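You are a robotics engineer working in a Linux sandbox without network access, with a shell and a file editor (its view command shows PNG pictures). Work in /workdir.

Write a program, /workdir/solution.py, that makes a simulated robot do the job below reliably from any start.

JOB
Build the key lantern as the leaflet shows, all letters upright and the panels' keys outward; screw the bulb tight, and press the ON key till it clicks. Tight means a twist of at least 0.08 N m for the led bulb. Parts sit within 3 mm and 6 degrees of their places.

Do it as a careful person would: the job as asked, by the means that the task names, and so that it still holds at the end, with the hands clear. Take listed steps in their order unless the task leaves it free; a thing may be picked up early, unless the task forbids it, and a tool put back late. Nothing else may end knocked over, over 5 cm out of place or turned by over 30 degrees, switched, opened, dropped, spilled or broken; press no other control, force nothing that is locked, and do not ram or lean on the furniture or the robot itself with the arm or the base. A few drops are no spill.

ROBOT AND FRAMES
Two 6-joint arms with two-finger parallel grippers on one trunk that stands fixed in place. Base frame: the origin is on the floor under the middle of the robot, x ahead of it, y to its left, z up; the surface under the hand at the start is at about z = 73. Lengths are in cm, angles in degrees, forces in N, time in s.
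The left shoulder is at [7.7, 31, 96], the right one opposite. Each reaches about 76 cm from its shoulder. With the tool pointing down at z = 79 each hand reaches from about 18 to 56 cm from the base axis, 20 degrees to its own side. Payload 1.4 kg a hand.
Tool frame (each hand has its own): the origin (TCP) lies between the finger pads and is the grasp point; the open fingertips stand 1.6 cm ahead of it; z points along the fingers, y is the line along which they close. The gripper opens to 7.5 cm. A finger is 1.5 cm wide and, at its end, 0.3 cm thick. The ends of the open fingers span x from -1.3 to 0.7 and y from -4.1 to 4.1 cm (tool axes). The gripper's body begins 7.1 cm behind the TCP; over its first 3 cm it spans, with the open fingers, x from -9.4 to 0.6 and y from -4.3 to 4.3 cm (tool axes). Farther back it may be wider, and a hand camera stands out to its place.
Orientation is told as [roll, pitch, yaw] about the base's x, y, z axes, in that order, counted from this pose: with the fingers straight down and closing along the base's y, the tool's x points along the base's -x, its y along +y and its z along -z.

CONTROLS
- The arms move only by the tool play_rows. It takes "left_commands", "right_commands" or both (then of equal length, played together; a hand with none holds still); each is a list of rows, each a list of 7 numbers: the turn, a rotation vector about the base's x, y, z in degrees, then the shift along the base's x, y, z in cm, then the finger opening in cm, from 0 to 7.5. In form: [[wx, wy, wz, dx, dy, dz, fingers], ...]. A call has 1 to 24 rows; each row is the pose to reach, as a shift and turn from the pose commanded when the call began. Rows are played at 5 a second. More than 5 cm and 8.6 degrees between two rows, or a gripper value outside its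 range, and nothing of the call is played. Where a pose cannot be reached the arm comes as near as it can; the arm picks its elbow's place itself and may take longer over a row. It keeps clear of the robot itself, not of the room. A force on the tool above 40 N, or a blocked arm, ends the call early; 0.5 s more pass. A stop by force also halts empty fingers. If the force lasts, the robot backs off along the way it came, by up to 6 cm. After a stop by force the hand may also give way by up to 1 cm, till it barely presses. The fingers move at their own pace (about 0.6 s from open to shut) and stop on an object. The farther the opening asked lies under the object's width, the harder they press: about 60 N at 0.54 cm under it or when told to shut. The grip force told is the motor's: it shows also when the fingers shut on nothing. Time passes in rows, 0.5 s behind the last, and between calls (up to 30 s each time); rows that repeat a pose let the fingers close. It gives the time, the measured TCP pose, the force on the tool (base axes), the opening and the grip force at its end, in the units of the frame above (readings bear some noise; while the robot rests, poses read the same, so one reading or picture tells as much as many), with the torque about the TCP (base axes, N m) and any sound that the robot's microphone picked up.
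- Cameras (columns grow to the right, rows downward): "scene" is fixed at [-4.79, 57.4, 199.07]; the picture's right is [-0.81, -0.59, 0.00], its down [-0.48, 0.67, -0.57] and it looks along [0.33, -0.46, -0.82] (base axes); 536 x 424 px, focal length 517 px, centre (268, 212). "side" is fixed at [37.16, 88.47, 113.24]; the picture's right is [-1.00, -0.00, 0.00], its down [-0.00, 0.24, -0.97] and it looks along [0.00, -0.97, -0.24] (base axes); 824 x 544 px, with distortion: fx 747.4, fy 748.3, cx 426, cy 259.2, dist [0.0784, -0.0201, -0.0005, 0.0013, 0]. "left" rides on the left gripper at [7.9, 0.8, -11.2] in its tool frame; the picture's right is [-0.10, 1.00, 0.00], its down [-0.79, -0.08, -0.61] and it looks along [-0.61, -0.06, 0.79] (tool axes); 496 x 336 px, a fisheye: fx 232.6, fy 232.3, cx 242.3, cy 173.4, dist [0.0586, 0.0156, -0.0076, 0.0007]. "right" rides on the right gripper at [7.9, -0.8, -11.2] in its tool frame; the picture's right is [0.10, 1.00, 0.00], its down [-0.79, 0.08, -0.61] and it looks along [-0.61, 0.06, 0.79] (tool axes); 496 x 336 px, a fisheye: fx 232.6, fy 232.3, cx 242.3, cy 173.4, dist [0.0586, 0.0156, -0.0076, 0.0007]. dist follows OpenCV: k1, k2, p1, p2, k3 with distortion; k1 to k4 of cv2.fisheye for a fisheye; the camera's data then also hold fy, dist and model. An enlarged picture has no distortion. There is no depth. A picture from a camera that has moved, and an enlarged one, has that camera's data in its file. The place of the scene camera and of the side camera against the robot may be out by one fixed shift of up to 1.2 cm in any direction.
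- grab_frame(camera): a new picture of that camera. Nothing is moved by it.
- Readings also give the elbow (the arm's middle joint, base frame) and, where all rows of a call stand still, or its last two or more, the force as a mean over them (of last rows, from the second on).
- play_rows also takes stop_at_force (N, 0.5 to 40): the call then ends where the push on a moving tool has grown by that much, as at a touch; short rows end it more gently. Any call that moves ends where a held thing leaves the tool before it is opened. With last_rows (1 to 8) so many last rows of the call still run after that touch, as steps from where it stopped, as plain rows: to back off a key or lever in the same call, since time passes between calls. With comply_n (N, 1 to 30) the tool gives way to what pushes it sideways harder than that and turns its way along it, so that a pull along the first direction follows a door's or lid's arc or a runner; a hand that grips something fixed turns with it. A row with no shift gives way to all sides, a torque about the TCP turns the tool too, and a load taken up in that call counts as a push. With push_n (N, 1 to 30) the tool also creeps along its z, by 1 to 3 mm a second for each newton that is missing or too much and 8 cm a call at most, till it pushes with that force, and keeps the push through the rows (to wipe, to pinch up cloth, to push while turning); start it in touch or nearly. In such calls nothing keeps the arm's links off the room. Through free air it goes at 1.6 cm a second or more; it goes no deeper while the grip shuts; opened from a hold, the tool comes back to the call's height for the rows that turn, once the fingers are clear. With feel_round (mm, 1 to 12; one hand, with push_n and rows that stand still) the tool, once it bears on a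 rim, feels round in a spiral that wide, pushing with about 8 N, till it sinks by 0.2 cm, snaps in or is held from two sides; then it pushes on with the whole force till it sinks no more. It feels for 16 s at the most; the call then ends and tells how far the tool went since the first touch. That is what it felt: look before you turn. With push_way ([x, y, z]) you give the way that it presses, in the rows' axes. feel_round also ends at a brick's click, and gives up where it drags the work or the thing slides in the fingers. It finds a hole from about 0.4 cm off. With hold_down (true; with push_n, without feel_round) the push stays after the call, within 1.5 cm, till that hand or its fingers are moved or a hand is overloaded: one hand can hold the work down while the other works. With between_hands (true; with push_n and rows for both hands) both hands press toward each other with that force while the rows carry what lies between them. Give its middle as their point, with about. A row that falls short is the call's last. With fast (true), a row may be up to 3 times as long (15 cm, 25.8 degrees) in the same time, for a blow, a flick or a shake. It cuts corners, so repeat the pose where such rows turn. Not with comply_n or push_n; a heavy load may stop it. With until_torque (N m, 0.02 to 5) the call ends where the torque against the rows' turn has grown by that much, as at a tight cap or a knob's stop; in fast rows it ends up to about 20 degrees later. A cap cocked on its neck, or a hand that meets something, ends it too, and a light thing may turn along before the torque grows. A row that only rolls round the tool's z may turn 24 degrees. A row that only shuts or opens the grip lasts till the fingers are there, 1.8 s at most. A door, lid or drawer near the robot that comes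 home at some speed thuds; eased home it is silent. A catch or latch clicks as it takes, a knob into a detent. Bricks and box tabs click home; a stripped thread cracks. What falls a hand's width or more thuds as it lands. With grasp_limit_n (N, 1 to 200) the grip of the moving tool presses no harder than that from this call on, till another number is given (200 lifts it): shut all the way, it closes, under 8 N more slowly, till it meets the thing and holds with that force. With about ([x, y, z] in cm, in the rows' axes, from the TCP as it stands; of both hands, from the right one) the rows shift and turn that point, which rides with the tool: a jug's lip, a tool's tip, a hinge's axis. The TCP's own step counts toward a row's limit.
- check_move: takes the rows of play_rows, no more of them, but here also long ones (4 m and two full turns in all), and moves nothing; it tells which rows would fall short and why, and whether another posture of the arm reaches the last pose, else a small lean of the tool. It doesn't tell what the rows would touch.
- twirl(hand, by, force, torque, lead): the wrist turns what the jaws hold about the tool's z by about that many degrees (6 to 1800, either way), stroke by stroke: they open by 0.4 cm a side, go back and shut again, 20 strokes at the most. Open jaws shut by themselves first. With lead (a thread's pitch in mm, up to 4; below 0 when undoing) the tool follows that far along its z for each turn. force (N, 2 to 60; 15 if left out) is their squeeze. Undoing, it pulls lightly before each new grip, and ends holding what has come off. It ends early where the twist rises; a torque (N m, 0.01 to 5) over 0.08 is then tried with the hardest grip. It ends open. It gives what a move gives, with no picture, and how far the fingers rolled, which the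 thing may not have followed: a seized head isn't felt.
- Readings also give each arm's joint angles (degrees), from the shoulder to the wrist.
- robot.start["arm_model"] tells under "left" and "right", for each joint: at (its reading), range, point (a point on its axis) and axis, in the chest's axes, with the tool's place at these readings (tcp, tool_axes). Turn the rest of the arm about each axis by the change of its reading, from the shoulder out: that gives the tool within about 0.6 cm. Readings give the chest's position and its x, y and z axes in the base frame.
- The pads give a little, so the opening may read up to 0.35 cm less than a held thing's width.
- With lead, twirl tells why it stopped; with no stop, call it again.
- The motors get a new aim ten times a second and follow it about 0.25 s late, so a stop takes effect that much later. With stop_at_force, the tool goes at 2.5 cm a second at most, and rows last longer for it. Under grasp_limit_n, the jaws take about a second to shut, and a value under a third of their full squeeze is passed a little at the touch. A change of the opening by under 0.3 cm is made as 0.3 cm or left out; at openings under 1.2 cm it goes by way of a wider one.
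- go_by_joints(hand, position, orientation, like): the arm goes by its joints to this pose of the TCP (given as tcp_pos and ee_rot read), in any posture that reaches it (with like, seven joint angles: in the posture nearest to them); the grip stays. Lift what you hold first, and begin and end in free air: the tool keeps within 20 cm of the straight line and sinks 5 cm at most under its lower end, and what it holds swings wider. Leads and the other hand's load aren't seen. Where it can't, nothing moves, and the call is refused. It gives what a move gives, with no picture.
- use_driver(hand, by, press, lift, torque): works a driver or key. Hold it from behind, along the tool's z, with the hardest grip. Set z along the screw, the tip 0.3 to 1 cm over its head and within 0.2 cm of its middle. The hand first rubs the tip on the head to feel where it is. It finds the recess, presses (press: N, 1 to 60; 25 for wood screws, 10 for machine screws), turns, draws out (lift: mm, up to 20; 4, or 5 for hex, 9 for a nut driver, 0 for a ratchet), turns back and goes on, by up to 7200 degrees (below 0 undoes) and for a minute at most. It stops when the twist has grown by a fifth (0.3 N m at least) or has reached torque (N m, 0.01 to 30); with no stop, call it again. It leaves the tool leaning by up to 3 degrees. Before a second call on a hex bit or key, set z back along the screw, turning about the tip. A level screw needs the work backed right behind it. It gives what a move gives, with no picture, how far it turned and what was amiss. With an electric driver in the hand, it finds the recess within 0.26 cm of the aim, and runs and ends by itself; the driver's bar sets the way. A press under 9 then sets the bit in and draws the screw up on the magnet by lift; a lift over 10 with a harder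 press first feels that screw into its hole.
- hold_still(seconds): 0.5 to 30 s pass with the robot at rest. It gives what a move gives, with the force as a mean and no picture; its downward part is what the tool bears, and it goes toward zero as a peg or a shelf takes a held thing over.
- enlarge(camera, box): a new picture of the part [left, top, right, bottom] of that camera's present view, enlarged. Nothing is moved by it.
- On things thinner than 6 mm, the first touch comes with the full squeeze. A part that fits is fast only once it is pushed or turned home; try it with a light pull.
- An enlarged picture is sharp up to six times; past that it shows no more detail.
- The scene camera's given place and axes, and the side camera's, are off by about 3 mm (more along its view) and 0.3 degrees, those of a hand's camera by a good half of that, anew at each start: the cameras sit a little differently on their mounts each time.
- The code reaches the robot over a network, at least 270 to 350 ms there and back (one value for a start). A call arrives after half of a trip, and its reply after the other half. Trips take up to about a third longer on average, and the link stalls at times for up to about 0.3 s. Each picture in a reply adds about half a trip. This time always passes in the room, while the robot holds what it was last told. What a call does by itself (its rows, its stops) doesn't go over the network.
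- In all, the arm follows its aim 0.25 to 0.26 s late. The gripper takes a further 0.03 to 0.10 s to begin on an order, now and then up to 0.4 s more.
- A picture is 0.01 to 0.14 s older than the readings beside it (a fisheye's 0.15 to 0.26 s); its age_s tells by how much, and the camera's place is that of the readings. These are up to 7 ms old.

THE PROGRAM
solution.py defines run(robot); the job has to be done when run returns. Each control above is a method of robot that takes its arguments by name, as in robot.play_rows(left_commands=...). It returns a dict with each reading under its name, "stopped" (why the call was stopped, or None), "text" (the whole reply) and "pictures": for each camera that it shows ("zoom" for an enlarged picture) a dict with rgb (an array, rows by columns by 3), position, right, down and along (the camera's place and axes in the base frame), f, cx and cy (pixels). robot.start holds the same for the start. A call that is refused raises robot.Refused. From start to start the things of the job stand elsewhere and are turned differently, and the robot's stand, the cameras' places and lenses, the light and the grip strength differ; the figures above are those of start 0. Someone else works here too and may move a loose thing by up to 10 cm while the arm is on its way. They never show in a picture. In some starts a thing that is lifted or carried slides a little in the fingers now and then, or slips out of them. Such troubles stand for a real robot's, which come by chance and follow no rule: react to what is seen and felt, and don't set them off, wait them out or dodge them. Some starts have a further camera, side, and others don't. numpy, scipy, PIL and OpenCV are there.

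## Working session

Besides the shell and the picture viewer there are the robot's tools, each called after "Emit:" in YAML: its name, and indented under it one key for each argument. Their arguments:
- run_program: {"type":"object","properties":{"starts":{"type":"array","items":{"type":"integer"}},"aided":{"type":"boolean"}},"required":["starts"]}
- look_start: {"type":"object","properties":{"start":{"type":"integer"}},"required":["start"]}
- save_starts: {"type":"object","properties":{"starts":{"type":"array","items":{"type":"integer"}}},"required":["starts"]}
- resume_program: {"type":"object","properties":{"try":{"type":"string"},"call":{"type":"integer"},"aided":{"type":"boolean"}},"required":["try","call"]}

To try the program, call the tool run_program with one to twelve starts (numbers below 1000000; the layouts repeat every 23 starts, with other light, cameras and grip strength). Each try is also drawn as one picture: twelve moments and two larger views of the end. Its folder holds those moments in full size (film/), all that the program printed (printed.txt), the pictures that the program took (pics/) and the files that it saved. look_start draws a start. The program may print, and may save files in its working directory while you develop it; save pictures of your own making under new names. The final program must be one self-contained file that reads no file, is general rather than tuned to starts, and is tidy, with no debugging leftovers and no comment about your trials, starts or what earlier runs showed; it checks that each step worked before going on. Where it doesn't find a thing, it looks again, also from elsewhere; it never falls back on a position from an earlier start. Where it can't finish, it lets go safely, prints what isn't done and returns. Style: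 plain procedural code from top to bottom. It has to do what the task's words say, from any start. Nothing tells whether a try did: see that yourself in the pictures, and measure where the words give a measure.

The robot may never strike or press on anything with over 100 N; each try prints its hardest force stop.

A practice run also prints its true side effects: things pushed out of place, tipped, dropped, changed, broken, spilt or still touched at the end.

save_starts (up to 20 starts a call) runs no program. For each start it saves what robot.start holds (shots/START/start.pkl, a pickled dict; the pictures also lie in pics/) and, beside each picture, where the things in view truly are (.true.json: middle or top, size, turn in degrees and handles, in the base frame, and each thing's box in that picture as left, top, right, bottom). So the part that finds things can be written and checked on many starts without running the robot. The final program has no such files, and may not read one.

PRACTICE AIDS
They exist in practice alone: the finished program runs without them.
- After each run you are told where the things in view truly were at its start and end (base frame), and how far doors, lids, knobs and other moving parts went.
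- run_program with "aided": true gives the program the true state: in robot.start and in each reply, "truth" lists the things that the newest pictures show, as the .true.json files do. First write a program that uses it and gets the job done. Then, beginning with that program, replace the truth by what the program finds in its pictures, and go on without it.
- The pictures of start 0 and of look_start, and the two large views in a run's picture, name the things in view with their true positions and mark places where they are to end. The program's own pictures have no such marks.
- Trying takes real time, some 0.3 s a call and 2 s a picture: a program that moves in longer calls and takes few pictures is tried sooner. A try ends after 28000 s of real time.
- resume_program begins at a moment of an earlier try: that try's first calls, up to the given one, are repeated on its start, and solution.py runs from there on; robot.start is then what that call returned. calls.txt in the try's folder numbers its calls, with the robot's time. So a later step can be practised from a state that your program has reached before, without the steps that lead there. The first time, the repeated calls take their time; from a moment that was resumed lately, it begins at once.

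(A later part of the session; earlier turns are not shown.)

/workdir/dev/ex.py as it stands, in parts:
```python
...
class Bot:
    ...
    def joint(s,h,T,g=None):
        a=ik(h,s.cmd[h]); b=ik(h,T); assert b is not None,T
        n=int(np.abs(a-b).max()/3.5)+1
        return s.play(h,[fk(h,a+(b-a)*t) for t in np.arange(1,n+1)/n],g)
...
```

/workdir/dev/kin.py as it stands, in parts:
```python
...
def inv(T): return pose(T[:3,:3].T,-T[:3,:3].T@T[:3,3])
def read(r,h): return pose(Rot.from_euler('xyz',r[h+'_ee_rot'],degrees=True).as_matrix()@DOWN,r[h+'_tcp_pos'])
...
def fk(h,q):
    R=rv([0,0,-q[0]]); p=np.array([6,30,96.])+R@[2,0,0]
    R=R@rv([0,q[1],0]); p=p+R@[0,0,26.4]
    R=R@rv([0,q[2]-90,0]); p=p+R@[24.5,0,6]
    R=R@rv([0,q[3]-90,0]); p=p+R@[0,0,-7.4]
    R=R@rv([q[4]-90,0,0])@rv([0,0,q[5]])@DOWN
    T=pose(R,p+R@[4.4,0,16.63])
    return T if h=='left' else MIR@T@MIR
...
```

View /workdir/m.png

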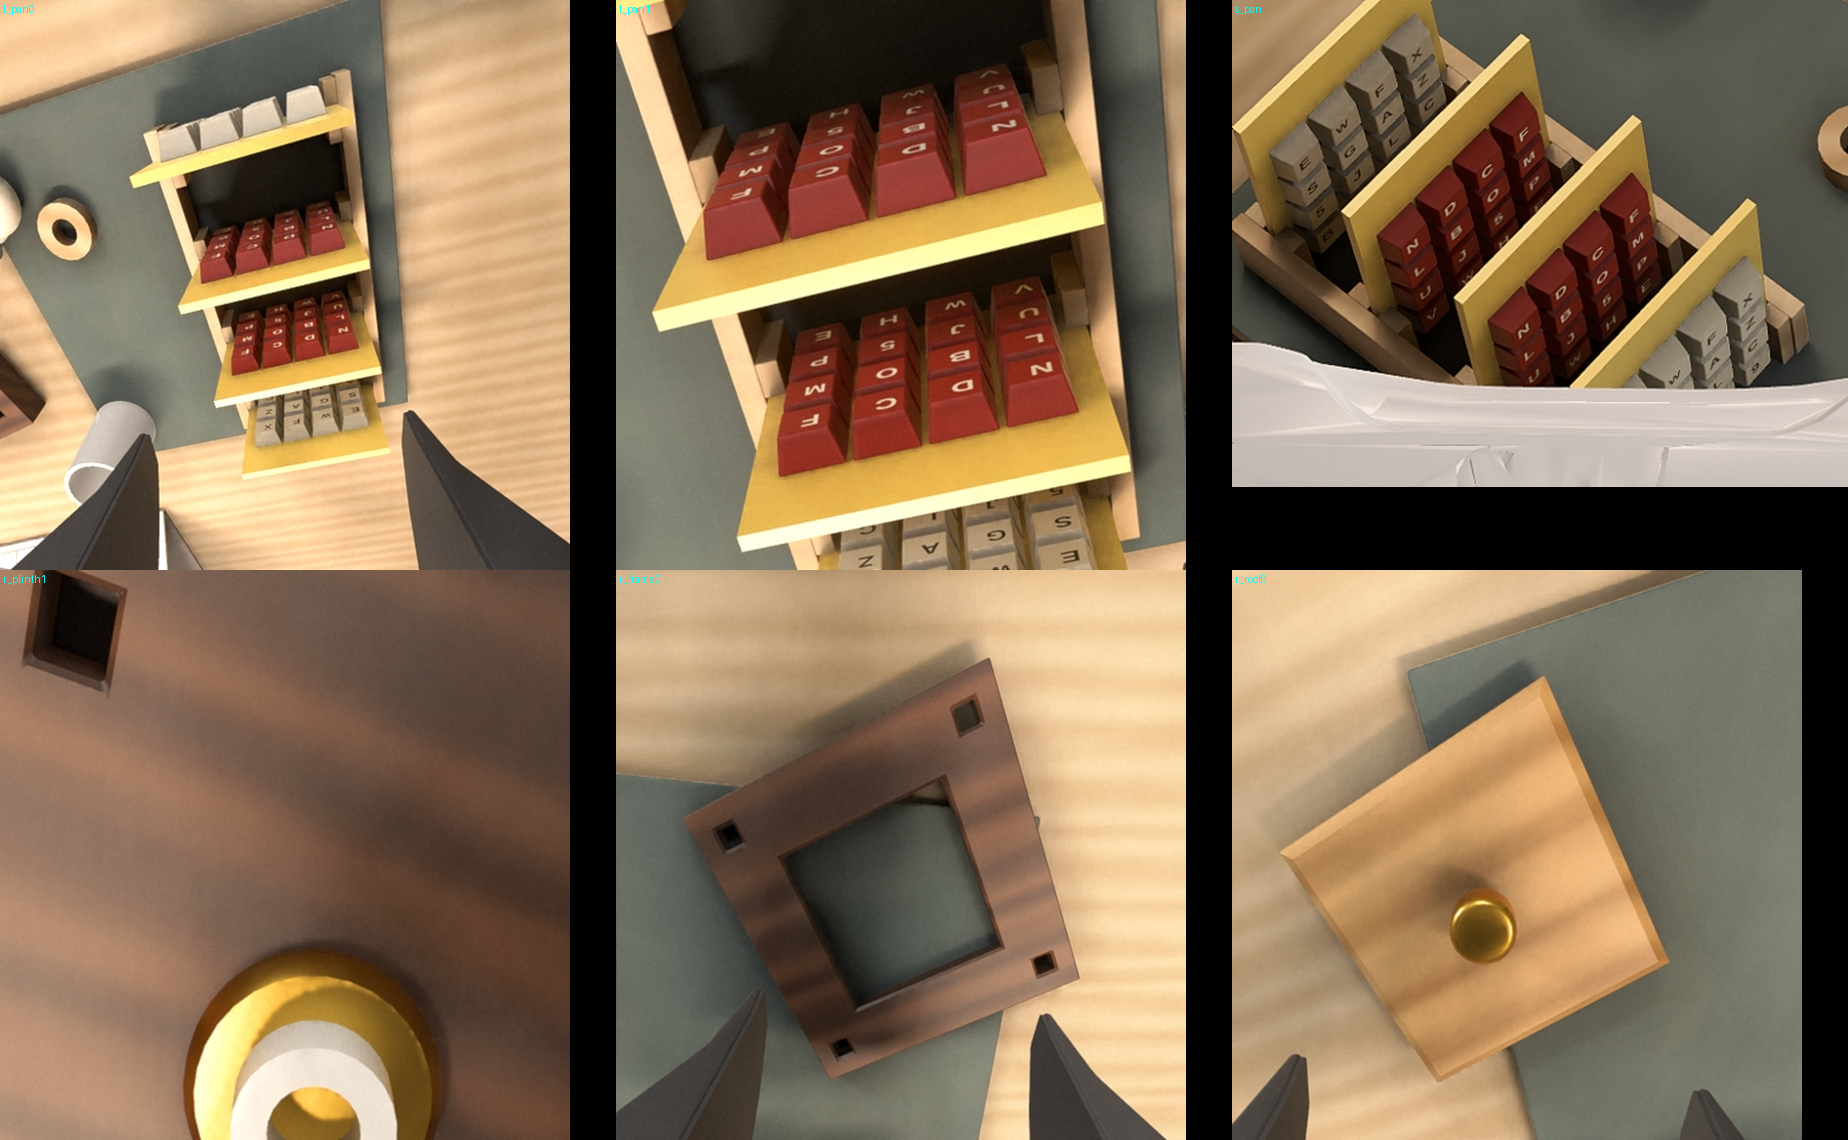

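```bash
mkdir -p /workdir/src && cd /workdir/src && cat > 10_geometry.py <<'E'
"""Builds the key lantern and presses its ON key.

Lengths are in cm and angles in degrees. A pose is a 4 x 4 matrix, and a twist is a small turn (radians)
and shift. The hand cameras match edge models of the parts. One Kalman filter holds the parts' poses and
the errors of the arms, so every picture also calibrates the arm that took it.
"""
import itertools
from types import SimpleNamespace

import cv2
import numpy as np
from scipy.spatial import ConvexHull
from scipy.spatial.transform import Rotation

cv2.setNumThreads(1)
norm = np.linalg.norm
random = np.random.default_rng(0)
HANDS = ("left", "right")
TABLE = 73.0


class Trouble(Exception):
    """A step did not work."""


# ---------------------------------------------------------------- poses (all take arrays as well)

def shift(x=0.0, y=0.0, z=0.0):
    steps = np.stack(np.broadcast_arrays(x, y, z), -1)
    poses = np.tile(np.eye(4), steps.shape[:-1] + (1, 1))
    poses[..., :3, 3] = steps
    return poses


def turn(x=0.0, y=0.0, z=0.0):
    vectors = np.radians(np.stack(np.broadcast_arrays(x, y, z), -1))
    poses = np.tile(np.eye(4), vectors.shape[:-1] + (1, 1))
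    poses[..., :3, :3] = Rotation.from_rotvec(vectors.reshape(-1, 3)).as_matrix().reshape(vectors.shape + (3,))
    return poses


def turn_of(poses):
    """The rotation vectors of poses."""
    matrices = poses[..., :3, :3]
    return Rotation.from_matrix(matrices.reshape(-1, 3, 3)).as_rotvec(degrees=True).reshape(matrices.shape[:-1])


def inverse(poses):
    return np.linalg.inv(poses)


def products(*factors):
    """Every product of one pose from each factor."""
    result = np.eye(4)[None]
    for factor in factors:
        result = (result[:, None] @ np.reshape(factor, (1, -1, 4, 4))).reshape(-1, 4, 4)
    return result


def carry(poses, points):
    return np.asarray(points, float) @ np.swapaxes(poses[..., :3, :3], -1, -2) + poses[..., None, :3, 3]


def unit(vectors):
    return vectors / np.maximum(norm(vectors, axis=-1, keepdims=True), 1e-9)


def twisted(twist):
    return shift(*twist[3:]) @ turn(*np.degrees(twist[:3]))


def adjoint(pose):
    """Maps a twist in the pose's own frame to the frame that the pose is given in."""
    axes = pose[:3, :3]
    return np.block([[axes, np.zeros((3, 3))], [np.cross(pose[:3, 3], axes.T).T, axes]])


def yaw_of(pose):
    return np.degrees(np.arctan2(pose[1, 0] - pose[0, 1], pose[0, 0] + pose[1, 1]))


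def tilt_of(poses):
    return np.degrees(np.arccos(np.clip(poses[..., 2, 2], -1, 1)))


def between(start, end, shares):
    """Poses on the straight way from start to end."""
    shares = np.asarray(shares, float)
    poses = turn(*np.outer(turn_of(end @ inverse(start)), shares)) @ start
    poses[:, :3, 3] = start[:3, 3] + np.outer(shares, end[:3, 3] - start[:3, 3])
    return poses


QUARTERS = turn(z=[0, 90, 180, 270])
DOWN = turn(y=180)

E
cat > 20_shapes.py <<'E'

# ---------------------------------------------------------------- shapes
# A shape holds lists of: lines (sharp edges), cones and balls (round outlines), hulls (what hides things),
# bounds (what a hand must not hit) and spots (points of a known colour).

def shape(*parts, **own):
    keys = ("lines", "cones", "balls", "hulls", "bounds", "spots")
    return {key: [item for part in parts + (own,) for item in part.get(key, [])] for key in keys}


def oblong(width, depth, z, x=0.0, y=0.0):
    return np.array([[x + a * width / 2, y + b * depth / 2, z] for a, b in ((1, 1), (-1, 1), (-1, -1), (1, -1))])


def square(side, z, x=0.0, y=0.0):
    return oblong(side, side, z, x, y)


def circle(radius, z, x=0.0, y=0.0, count=24):
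    angles = np.linspace(0, 2 * np.pi, count, endpoint=False)
    return np.c_[x + radius * np.cos(angles), y + radius * np.sin(angles), np.full(count, z)]


def wires(*rings):
    """The edges round each ring and from each ring to the next."""
    pairs = [(ring, np.roll(ring, 1, 0)) for ring in rings] + list(zip(rings, rings[1:]))
    return {"lines": [line for pair in pairs for line in np.stack(pair, 1)]}


def hull(*rings):
    return {"hulls": [np.unique(ConvexHull(np.concatenate(rings)).equations.round(6), axis=0)]}


def bound(*rings, rounded=False):
    low, high = np.concatenate(rings).min(0), np.concatenate(rings).max(0)
    half = (high - low) / 2
    return {"bounds": [np.r_[low + half, (0, 0, half[2], half[0]) if rounded else (*half, 0)]]}


def block(*rings):
    return shape(wires(*rings), hull(*rings), bound(*rings))


def lathe(*profile, x=0.0, y=0.0, rims=True):
    """A convex turned body from (radius, z) pairs."""
    rings = [circle(radius, z, x, y) for radius, z in profile]
    return shape(*[wires(ring) for ring in rings if rims], hull(*rings), bound(*rings, rounded=True),
                 cones=[(x, y, *low, *high) for low, high in zip(profile, profile[1:])])


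def spots(colour, weight, *points):
    return {"spots": [(colour, weight, np.concatenate(points))]}


def around(ring, count=3):
    """Points spread along a ring's sides."""
    return np.concatenate([ring + share * (np.roll(ring, 1, 0) - ring) for share in np.arange(count) / count])


def plinth_shape(width=14.0, depth=17.2, height=3.0, hole=1.06, bore=0.7, socket=1.3, socket_top=2.2,
                 collar=2.13, collar_top=0.8, chamfer=0.3, housing=1.4, housing_top=0.5, stem=0.5, stem_top=1.0):
    top = oblong(width, depth, 0, 0, -1.6)
    return shape(
        block(top - (0, 0, height), top), *[wires(square(hole, 0, x, y)) for x, y, _ in square(10, 0)],
        lathe((collar, 0), (collar, collar_top - chamfer), (collar - chamfer, collar_top)),
        lathe((socket, collar_top), (socket, socket_top)), wires(circle(bore, socket_top)),
        block(square(housing, 0, *SWITCH), square(housing, housing_top, *SWITCH)),
        block(square(stem, housing_top, *SWITCH), square(stem, stem_top, *SWITCH)),
        spots("walnut", 0.7, around(oblong(12.5, 15.5, 0, 0, -1.6), 5), around(square(7, 0))),
        spots("white", 0.3, circle(1, socket_top, count=8)),
        spots("walnut", -0.5, around(oblong(17, 20.2, -1.5, 0, -1.6), 5)))


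def board_shape(width=25.0, depth=24.0, height=0.9):
    return shape(block(oblong(width, depth, -height), oblong(width, depth, 0)),
                 spots("green", 1, around(oblong(23.5, 22.5, 0), 10)),
                 spots("green", -1, around(oblong(27, 26, 0), 10)))


def post_board_shape(length=21.0, width=2.8, height=2.1, y=8.73):
    rack = oblong(length, width, height, 0, y)
    return shape(board_shape(), block(rack * (1, 1, 0), rack), spots("green", -0.6, around(rack, 6)),
                 spots("green", 0.3, around(oblong(18, 3, 0, 0, 3), 5)))


def panel_board_shape(span=5.0, rail=0.7, length=19.6, height=3.0, x=6.5, y=-6.0, ring=1.65, bore=0.8, top=1.6):
    rails = [oblong(rail, length, height, -5 + side * span) for side in (-1, 1)]
    sheets = [oblong(7, 0, z, -5, row) for row in PANEL_ROWS for z in (9, 10.5)]
    return shape(board_shape(), *[block(rail * (1, 1, 0), rail) for rail in rails],
                 lathe((ring, 0), (ring, top), x=x, y=y), wires(circle(bore, top, x, y)),
                 spots("yellow", 0.7, *sheets), spots("green", -0.3, circle(1.2, top, x, y, 8)))


def post_shape(side=1.8, height=11.2, groove=0.5, floor=0.38, peg=0.8, peg_top=12.3, tip=0.5, chamfer=0.2,
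               tenon=1.0, tenon_end=-2.0):
    """The origin is at the foot of the body, and the grooves face +x and +y."""
    s, g, f = side / 2, groove / 2, floor
    section = np.array([(-s, -s, 0), (s, -s, 0), (s, -g, 0), (f, -g, 0), (f, g, 0), (s, g, 0), (s, s, 0),
                        (g, s, 0), (g, f, 0), (-g, f, 0), (-g, s, 0), (-s, s, 0)])
    pieces = [(-s, f, -s, f), (-s, s, -s, -g), (-s, -g, -s, s), (g, s, g, s)]
    return shape(
        wires(section, section + (0, 0, height)), bound(section, section + (0, 0, height)),
        *[hull(list(itertools.product(piece[:2], piece[2:], (0, height)))) for piece in pieces],
        block(square(peg, height), square(peg, peg_top - chamfer), square(tip, peg_top)),
        block(square(tenon - 2 * chamfer, tenon_end), square(tenon, tenon_end + chamfer), square(tenon, 0)),
        spots("beech", 1, np.outer(np.arange(1, 11), (0, 0, 1))))


def panel_shape(width=9.1, height=11.0, thick=0.4, pitch=1.9, row=1.3, key=1.8, face=1.3, rise=1.0):
    """The origin is at the middle of the lower edge, and the keys face -y."""
    keys = [carry(shift((i - 1.5) * pitch, -thick / 2, row + j * pitch) @ turn(x=90), [square(key, 0), square(face, rise)])
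            for i in range(4) for j in range(4)]
    return shape(block(oblong(width, thick, 0), oblong(width, thick, height)), bound(*np.concatenate(keys)),
                 *[shape(wires(*rings), hull(*rings)) for rings in keys],
                 spots("yellow", 1, around(oblong(8, 0, 9)), around(oblong(8, 0, 10.3))))


def frame_shape(side=12.6, height=1.2, window=7.2, hole=0.88):
    bar = oblong(side, (side - window) / 2, 0, 0, (side + window) / 4)
    bars = [carry(quarter, [bar, bar + (0, 0, height)]) for quarter in QUARTERS]
    return shape(wires(square(side, 0), square(side, height)), wires(square(window, 0), square(window, height)),
                 *[wires(square(hole, height, x, y)) for x, y, _ in square(10, 0)],
                 *[shape(hull(*rings), bound(*rings)) for rings in bars],
                 spots("walnut", 1, around(square(11.5, height), 5), around(square(8.3, height), 4)),
                 spots("walnut", -0.5, around(square(4.5, 0.6))), spots("walnut", -0.5, around(square(15, 0.6), 5)))


def roof_shape(side=8.2, edge=0.4, top=7.6, height=0.7, plug=7.0, depth=0.8, stem=0.5, neck=1.4, knob=0.9, crown=2.5):
    """The origin is under the plate, where it rests on the frame."""
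    return shape(block(square(side, 0), square(side, edge), square(top, height)),
                 block(square(plug, -depth), square(plug, 0)), lathe((stem, height), (stem, neck)),
                 lathe((knob, neck), (knob, crown - 0.2), (knob - 0.2, crown)),
                 spots("beech", 0.5, around(square(6.8, height), 4), around(square(4, height))),
                 spots("brass", 0.5, circle(0.5, 2, count=8)), spots("beech", -0.4, around(square(10, 0), 4)),
                 spots("brass", -0.5, circle(2, 1, count=8)))


def tube_shape(outer=2.5, inner=2.22, height=8.0):
    """The origin is at the middle."""
    ends = (-height / 2, height / 2)
    return shape(lathe(*[(outer, z) for z in ends]), *[wires(circle(inner, z)) for z in ends],
                 spots("white", 1, *[circle(2.2, z, count=8) for z in (-3.6, -1.2, 1.2, 3.6)]),
                 spots("white", -0.8, *[circle(4.2, z, count=8) for z in (-5.2, 0, 5.2)]))


def bulb_shape(globe=1.75, waist=1.33, waist_z=-1.2, neck=0.75, neck_z=-2.75, base=0.6, end=-4.0):
    """The origin is at the middle of the globe, and the screw base points along -z."""
    rings = [circle(globe * np.cos(angle), globe * np.sin(angle), count=10) for angle in np.linspace(-1.2, 1.2, 5)]
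    return shape(hull(*rings), bound(*rings, rounded=True), {"balls": [globe]},
                 lathe((neck, neck_z), (waist, waist_z), rims=False), wires(circle(neck, neck_z)),
                 lathe((base, end), (base, neck_z)),
                 spots("white", 0.7, circle(1.2, 0, count=8), circle(0.5, 1.1, count=4)),
                 spots("white", 0.3, circle(0.3, -2.3, count=4)),
                 spots("white", -1, circle(3, 0, count=8), circle(1.5, 2.7, count=4), circle(2, -3, count=4)))


def keycap_shape(side=1.8, top=1.4, height=1.35, tall=0.55, o_x=-0.28, o_wide=0.54, n_x=0.32, n_wide=0.44, pen=0.11):
    """The origin is at the middle of the underside, and the word ON stands upright along +y."""
    a, b, c = n_wide / 2, tall / 2, n_wide / 2 - pen
    letter_n = np.array([(-a, -b), (-c, -b), (-c, b - 0.2), (c, -b), (a, -b), (a, b), (c, b), (c, 0.2 - b), (-c, b), (-a, b)])
    letter_o = [circle(1, 0, count=12) * (o_wide / 2 - inset, b - inset, 0) + (o_x, 0, height) for inset in (0, pen)]
    return shape(block(square(side, 0), square(top, height)), *[wires(ring) for ring in letter_o],
                 wires(np.c_[letter_n + (n_x, 0), np.full(10, height)]),
                 spots("red", 1, square(1.3, 0.2), square(1.1, 0.9), around(square(0.6, 0.5))),
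                 spots("red", -1, circle(2, 0.7, count=8), square(2, -0.9), square(2, 2.3)))


def finger_hulls(opening):
    """What the fingers hide, in the tool's frame."""
    outline = np.array([(0.75, 1.7, 0.4), (-0.55, 1.7, 0.4), (-1.4, 0.7, 0.6), (-4.8, -2.3, 1.9), (0.75, -4.5, 2.8),
                        (-7, -4.5, 2.8)])
    x, z, thick = outline.T
    return [hull(np.c_[x, side * (opening / 2 - 0.12 + 0 * x), z], np.c_[x, side * (opening / 2 + thick), z])["hulls"][0]
            for side in (-1, 1)]


SWITCH = (0.0, -8.5)
PANEL_ROWS = (-8.1, -2.7, 2.7, 8.1)
POSTS = [f"post {number}" for number in range(1, 5)]
PANELS = [f"panel {number}" for number in range(1, 5)]
SHAPES = {"plinth": plinth_shape(), "post board": post_board_shape(), "panel board": panel_board_shape(),
          "keycap": keycap_shape(), "bulb": bulb_shape(), "tube": tube_shape(), "frame": frame_shape(),
          "roof": roof_shape(), **dict.fromkeys(POSTS, post_shape()), **dict.fromkeys(PANELS, panel_shape())}

E
cat > 30_kinematics.py <<'E'

# ---------------------------------------------------------------- the arms' build (the right mirrors the left)

LOWEST = np.array([-148, -88, 2, -88, 2, -118.0])
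HIGHEST = np.array([173, 118, 175, 88, 178, 118.0])
UPPER_ARM, FOREARM, WRIST, TOOL = 26.4, (24.5, 6.0), 7.4, np.array([4.4, 0, 16.63])
SHOULDER = np.array([6, 30, 96.0])
STIFFNESS = np.array([80, 80, 80, 10, 10, 10.0])  # N m per radian
MIRROR = {"left": np.eye(4), "right": np.diag([1.0, -1, 1, 1])}


def links(hand, joints):
    """The poses of upper arm, forearm, wrist and tool."""
    q = np.moveaxis(np.asarray(joints, float), -1, 0)
    upper = shift(*SHOULDER) @ turn(z=-q[0]) @ shift(2) @ turn(y=q[1])
    fore = upper @ shift(z=UPPER_ARM) @ turn(y=q[2] - 90)
    wrist = fore @ shift(FOREARM[0], 0, FOREARM[1]) @ turn(y=q[3] - 90)
    tool = wrist @ shift(z=-WRIST) @ turn(x=q[4] - 90) @ turn(z=q[5]) @ DOWN @ shift(*TOOL)
    return [MIRROR[hand] @ link @ MIRROR[hand] for link in (upper, fore, wrist, tool)]


def forward(hand, joints):
    return links(hand, joints)[-1]


def backward(hand, poses):
    """The joint angles for tool poses, and the room left before the arm is stretched (about in degrees)."""
    poses = MIRROR[hand] @ poses @ MIRROR[hand]
    axes = poses[..., :3, :3]
    x, y, z = np.moveaxis(poses[..., :3, 3] - axes @ TOOL - SHOULDER, -1, 0)
    heading = np.arctan2(y, x)
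    cos, sin = np.cos(heading)[..., None], np.sin(heading)[..., None]
    ahead, aside = cos * axes[..., 0, :] + sin * axes[..., 1, :], cos * axes[..., 1, :] - sin * axes[..., 0, :]
    pitch = np.arctan2(-ahead[..., 2], -axes[..., 2, 2])
    out, up = np.hypot(x, y) - 2 + WRIST * np.sin(pitch), z + WRIST * np.cos(pitch)
    reach, fore = np.hypot(out, up), np.hypot(*FOREARM)
    bend = np.arccos(np.clip((reach ** 2 - UPPER_ARM ** 2 - fore ** 2) / (2 * UPPER_ARM * fore), -1, 1))
    shoulder = np.arctan2(out, up) - np.arctan2(fore * np.sin(bend), UPPER_ARM + fore * np.cos(bend))
    elbow = bend + np.arctan2(FOREARM[1], FOREARM[0])
    joints = [-heading, shoulder, elbow, pitch + np.pi - shoulder - elbow, np.arccos(np.clip(-aside[..., 2], -1, 1)),
              np.arctan2(-aside[..., 0], aside[..., 1])]
    return np.degrees(np.stack(joints, -1)), 6 * (UPPER_ARM + fore - reach)


def jacobian(hand, joints):
    """The tool's twist in the base frame, about the base's origin, per degree of each joint."""
    poses = forward(hand, joints + np.r_[np.zeros((1, 6)), 0.001 * np.eye(6)])
    steps = poses[1:] @ inverse(poses[0])
    return np.c_[np.radians(turn_of(steps)), steps[:, :3, 3]].T / 0.001


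def gravity(joints):
    """How the arm's weight loads each joint, roughly."""
    upper, fore, wrist = np.sin(np.radians(np.cumsum(joints[..., 1:4], -1) - (0, 13.8, 0))).T
    loads = np.zeros(np.shape(joints))
    loads[..., 3] = 0.15 * wrist * np.sin(np.radians(joints[..., 4]))
    loads[..., 2] = loads[..., 3] + 0.45 * fore
    loads[..., 1] = loads[..., 2] + 0.8 * upper
    return loads


# Balls that fill the arm, as (x, y, z, radius) in the frame of their link.
FINGER_BALLS = np.array([(x, radius, z, radius) for z, radius, row in (
    (1.42, 0.18, (-0.28, 0.1, 0.48)), (0.8, 0.28, (-0.85, -0.25, 0.38)), (0, 0.38, (-1.5, -0.6, 0.28)),
    (-1, 0.6, (-2.3, -1.1, 0.05)), (-2.2, 0.87, (-3.3, -1.8, -0.2)), (-3.6, 1.15, (-5.5, -3, -0.5)),
    (-5, 1.35, (-8.2, -5.7, -3.2, -0.7))) for x in row])
LINK_BALLS = [np.array(balls, float) for balls in (
    [(0, 0, z, 5) for z in (12, 19, 26)],
    [(x, 0, 6, 4.5) for x in (4, 10, 16)] + [(21, 0, 3, 4.5)],
    [(0, 0, 0, 4.5), (0, 0, -7.4, 4), (4.5, 0, -7.4, 3.4), (7, 0, -7.4, 3.4), (0, 0, -4, 4)],
    [(x, y, -6.6, 1.35) for x in (-8.2, -5.7, -3.2, -0.7) for y in (-3.1, -1, 1, 3.1)]
    + [(-4.4, 0, -10, 3.3), (-4.4, 0, -13, 3.3), (-8.3, 0, -9, 1.8), (9, 0, -12.5, 2.6)]
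    + [(x, 0, -12.3, 1.1) for x in (0, 2, 4, 6)])]


def arm_balls(hand, joints, opening):
    fingers = [(FINGER_BALLS + (0, opening / 2, 0, 0)) * (1, side, 1, 1) for side in (-1, 1)]
    groups = LINK_BALLS[:3] + [np.concatenate(LINK_BALLS[3:] + fingers)]
    centres = [carry(link, balls[:, :3]) for link, balls in zip(links(hand, joints), groups)]
    return np.concatenate(centres, -2), np.concatenate(groups)[:, 3]

E
cat > 40_belief.py <<'E'

# ---------------------------------------------------------------- what the robot believes
# Each node has a pose on its parent (None is the room, and a hand's name its tool). The filter's state holds
# a twist for each node and, for each arm, the errors of its joints: offset, sag under weight and slack.

CAMERAS = {hand: f"{hand} camera" for hand in HANDS}
SLOTS = {hand: slice(18 * i, 18 * i + 18) for i, hand in enumerate(HANDS)}
SLOTS.update({name: slice(36 + 6 * i, 42 + 6 * i) for i, name in enumerate([*CAMERAS.values(), *SHAPES])})
SIZE = 36 + 6 * (len(SLOTS) - 2)
SLACK = np.array([0.1, 0.08, 0.08, 0.1, 0.12, 0.12])
BACKLASH = np.array([0.15, 0.06, 0.05, 0.06, 0.11, 0.08])

world = SimpleNamespace(robot=None, poses={}, parents={}, errors={}, covariance=None, arms={}, placed={}, notes={})


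def joint_error(hand, joints):
    """What the true joint angles have over their readings, backlash aside."""
    offset, sag, slack = world.errors[hand]
    return offset + sag * gravity(joints) + slack


def joints_now(hand):
    arm = world.arms[hand]
    return arm.read + joint_error(hand, arm.read) - arm.side * BACKLASH


def where(name):
    """The pose of a node or a tool in the base frame."""
    if name is None:
        return np.eye(4)
    if name in HANDS:
        return forward(name, joints_now(name))
    return where(world.parents[name]) @ world.poses[name]


def sensitivity(name):
    """How the filter's state moves a node, as a twist in the base frame."""
    if name is not None and name not in HANDS:
        matrix = sensitivity(world.parents[name])
        matrix[:, SLOTS[name]] = adjoint(where(name))
        return matrix
    matrix = np.zeros((6, SIZE))
    if name in HANDS:
        moves = jacobian(name, joints_now(name))
        matrix[:, SLOTS[name]] = np.c_[moves, moves * gravity(world.arms[name].read), moves]
    return matrix


def relative_sensitivity(name, other):
    """How the filter's state moves a node against another, as a twist in the node's own frame."""
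    return adjoint(inverse(where(name))) @ (sensitivity(name) - sensitivity(other))


def correct(change):
    for hand in HANDS:
        world.errors[hand] = world.errors[hand] + change[SLOTS[hand]].reshape(3, 6)
    for name in world.poses:
        world.poses[name] = world.poses[name] @ twisted(change[SLOTS[name]])


def loosen(name, angle, length, frame=None):
    """Adds doubt to a node's pose, about the axes of a frame (by default the base's axes at the node)."""
    pose = where(name)
    to_own = adjoint(inverse(pose) @ (shift(*pose[:3, 3]) if frame is None else frame))
    spread = np.r_[np.radians(angle) * np.ones(3), length * np.ones(3)]
    world.covariance[SLOTS[name], SLOTS[name]] += to_own * spread ** 2 @ to_own.T


def assume(name, parent, pose, angle, length, frame=None):
    """Starts a node afresh at a pose on its parent."""
    world.parents[name], world.poses[name] = parent, pose
    world.covariance[SLOTS[name], :] = world.covariance[:, SLOTS[name]] = 0
    loosen(name, angle, length, frame)


def hand_over(name, parent):
    """Gives a node another parent and leaves it where it is."""
    change = np.eye(SIZE)
    change[SLOTS[name]] = relative_sensitivity(name, parent)
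    world.covariance = change @ world.covariance @ change.T
    world.poses[name], world.parents[name] = inverse(where(parent)) @ where(name), parent


def forget(name):
    world.poses.pop(name, None)
    world.parents.pop(name, None)


def children(name):
    return [child for child in world.poses if world.parents[child] == name and child in SHAPES]


def things():
    return [name for name in SHAPES if name in world.poses]


def snapshot():
    return dict(world.poses), dict(world.parents), dict(world.errors), world.covariance.copy()


def restore(saved):
    world.poses, world.parents, world.errors, world.covariance = (item.copy() for item in saved)


def renew_slack(hand, travel):
    """A joint that has travelled takes up its slack anew."""
    kept = np.exp(-travel / 6)
    world.errors[hand] = world.errors[hand] * [np.ones(6), np.ones(6), kept]
    scale, index = np.ones(SIZE), np.arange(SIZE)[SLOTS[hand]][12:]
    scale[index] = kept
    world.covariance *= np.outer(scale, scale)
    world.covariance[index, index] += (1 - kept ** 2) * SLACK ** 2

E
cd ../dev && python - <<'E'
import glob,numpy as np
g={}; exec(''.join(open(f).read() for f in sorted(glob.glob('../src/*.py'))),g)
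import kin,time
rng=np.random.default_rng(0)
for h in('left','right'):
    for i in range(3):
        q=rng.uniform([-40,0,40,-40,40,-100],[40,70,130,80,140,100]); T=kin.fk(h,q)
        print(abs(g['forward'](h,q)-T).max(),abs(g['backward'](h,T)[0]-q).max())
t=time.time(); [g['forward'](h,q) for _ in range(100)]; print((time.time()-t)*10,'ms')
print({k:(len(v['lines']),len(v['hulls']),len(v['bounds'])) for k,v in g['SHAPES'].items()}, g['arm_balls']('left',np.array([q,q]),3)[0].shape)
E
```

```text
3.552713678800501e-15 4.263256414560601e-14
1.1102230246251565e-16 4.263256414560601e-14
1.214306433183765e-16 1.4210854715202004e-14
7.105427357601002e-15 1.6342482922482304e-13
1.7763568394002505e-15 7.105427357601002e-14
1.1102230246251565e-16 7.105427357601002e-14
0.13364076614379883 ms
{'plinth': (196, 5, 5), 'post board': (24, 2, 2), 'panel board': (108, 4, 4), 'keycap': (46, 1, 1), 'bulb': (72, 3, 3), 'tube': (96, 1, 1), 'frame': (40, 4, 4), 'roof': (152, 4, 4), 'post 1': (76, 6, 3), 'post 2': (76, 6, 3), 'post 3': (76, 6, 3), 'post 4': (76, 6, 3), 'panel 1': (204, 17, 2), 'panel 2': (204, 17, 2), 'panel 3': (204, 17, 2), 'panel 4': (204, 17, 2)} (2, 80, 3)
```

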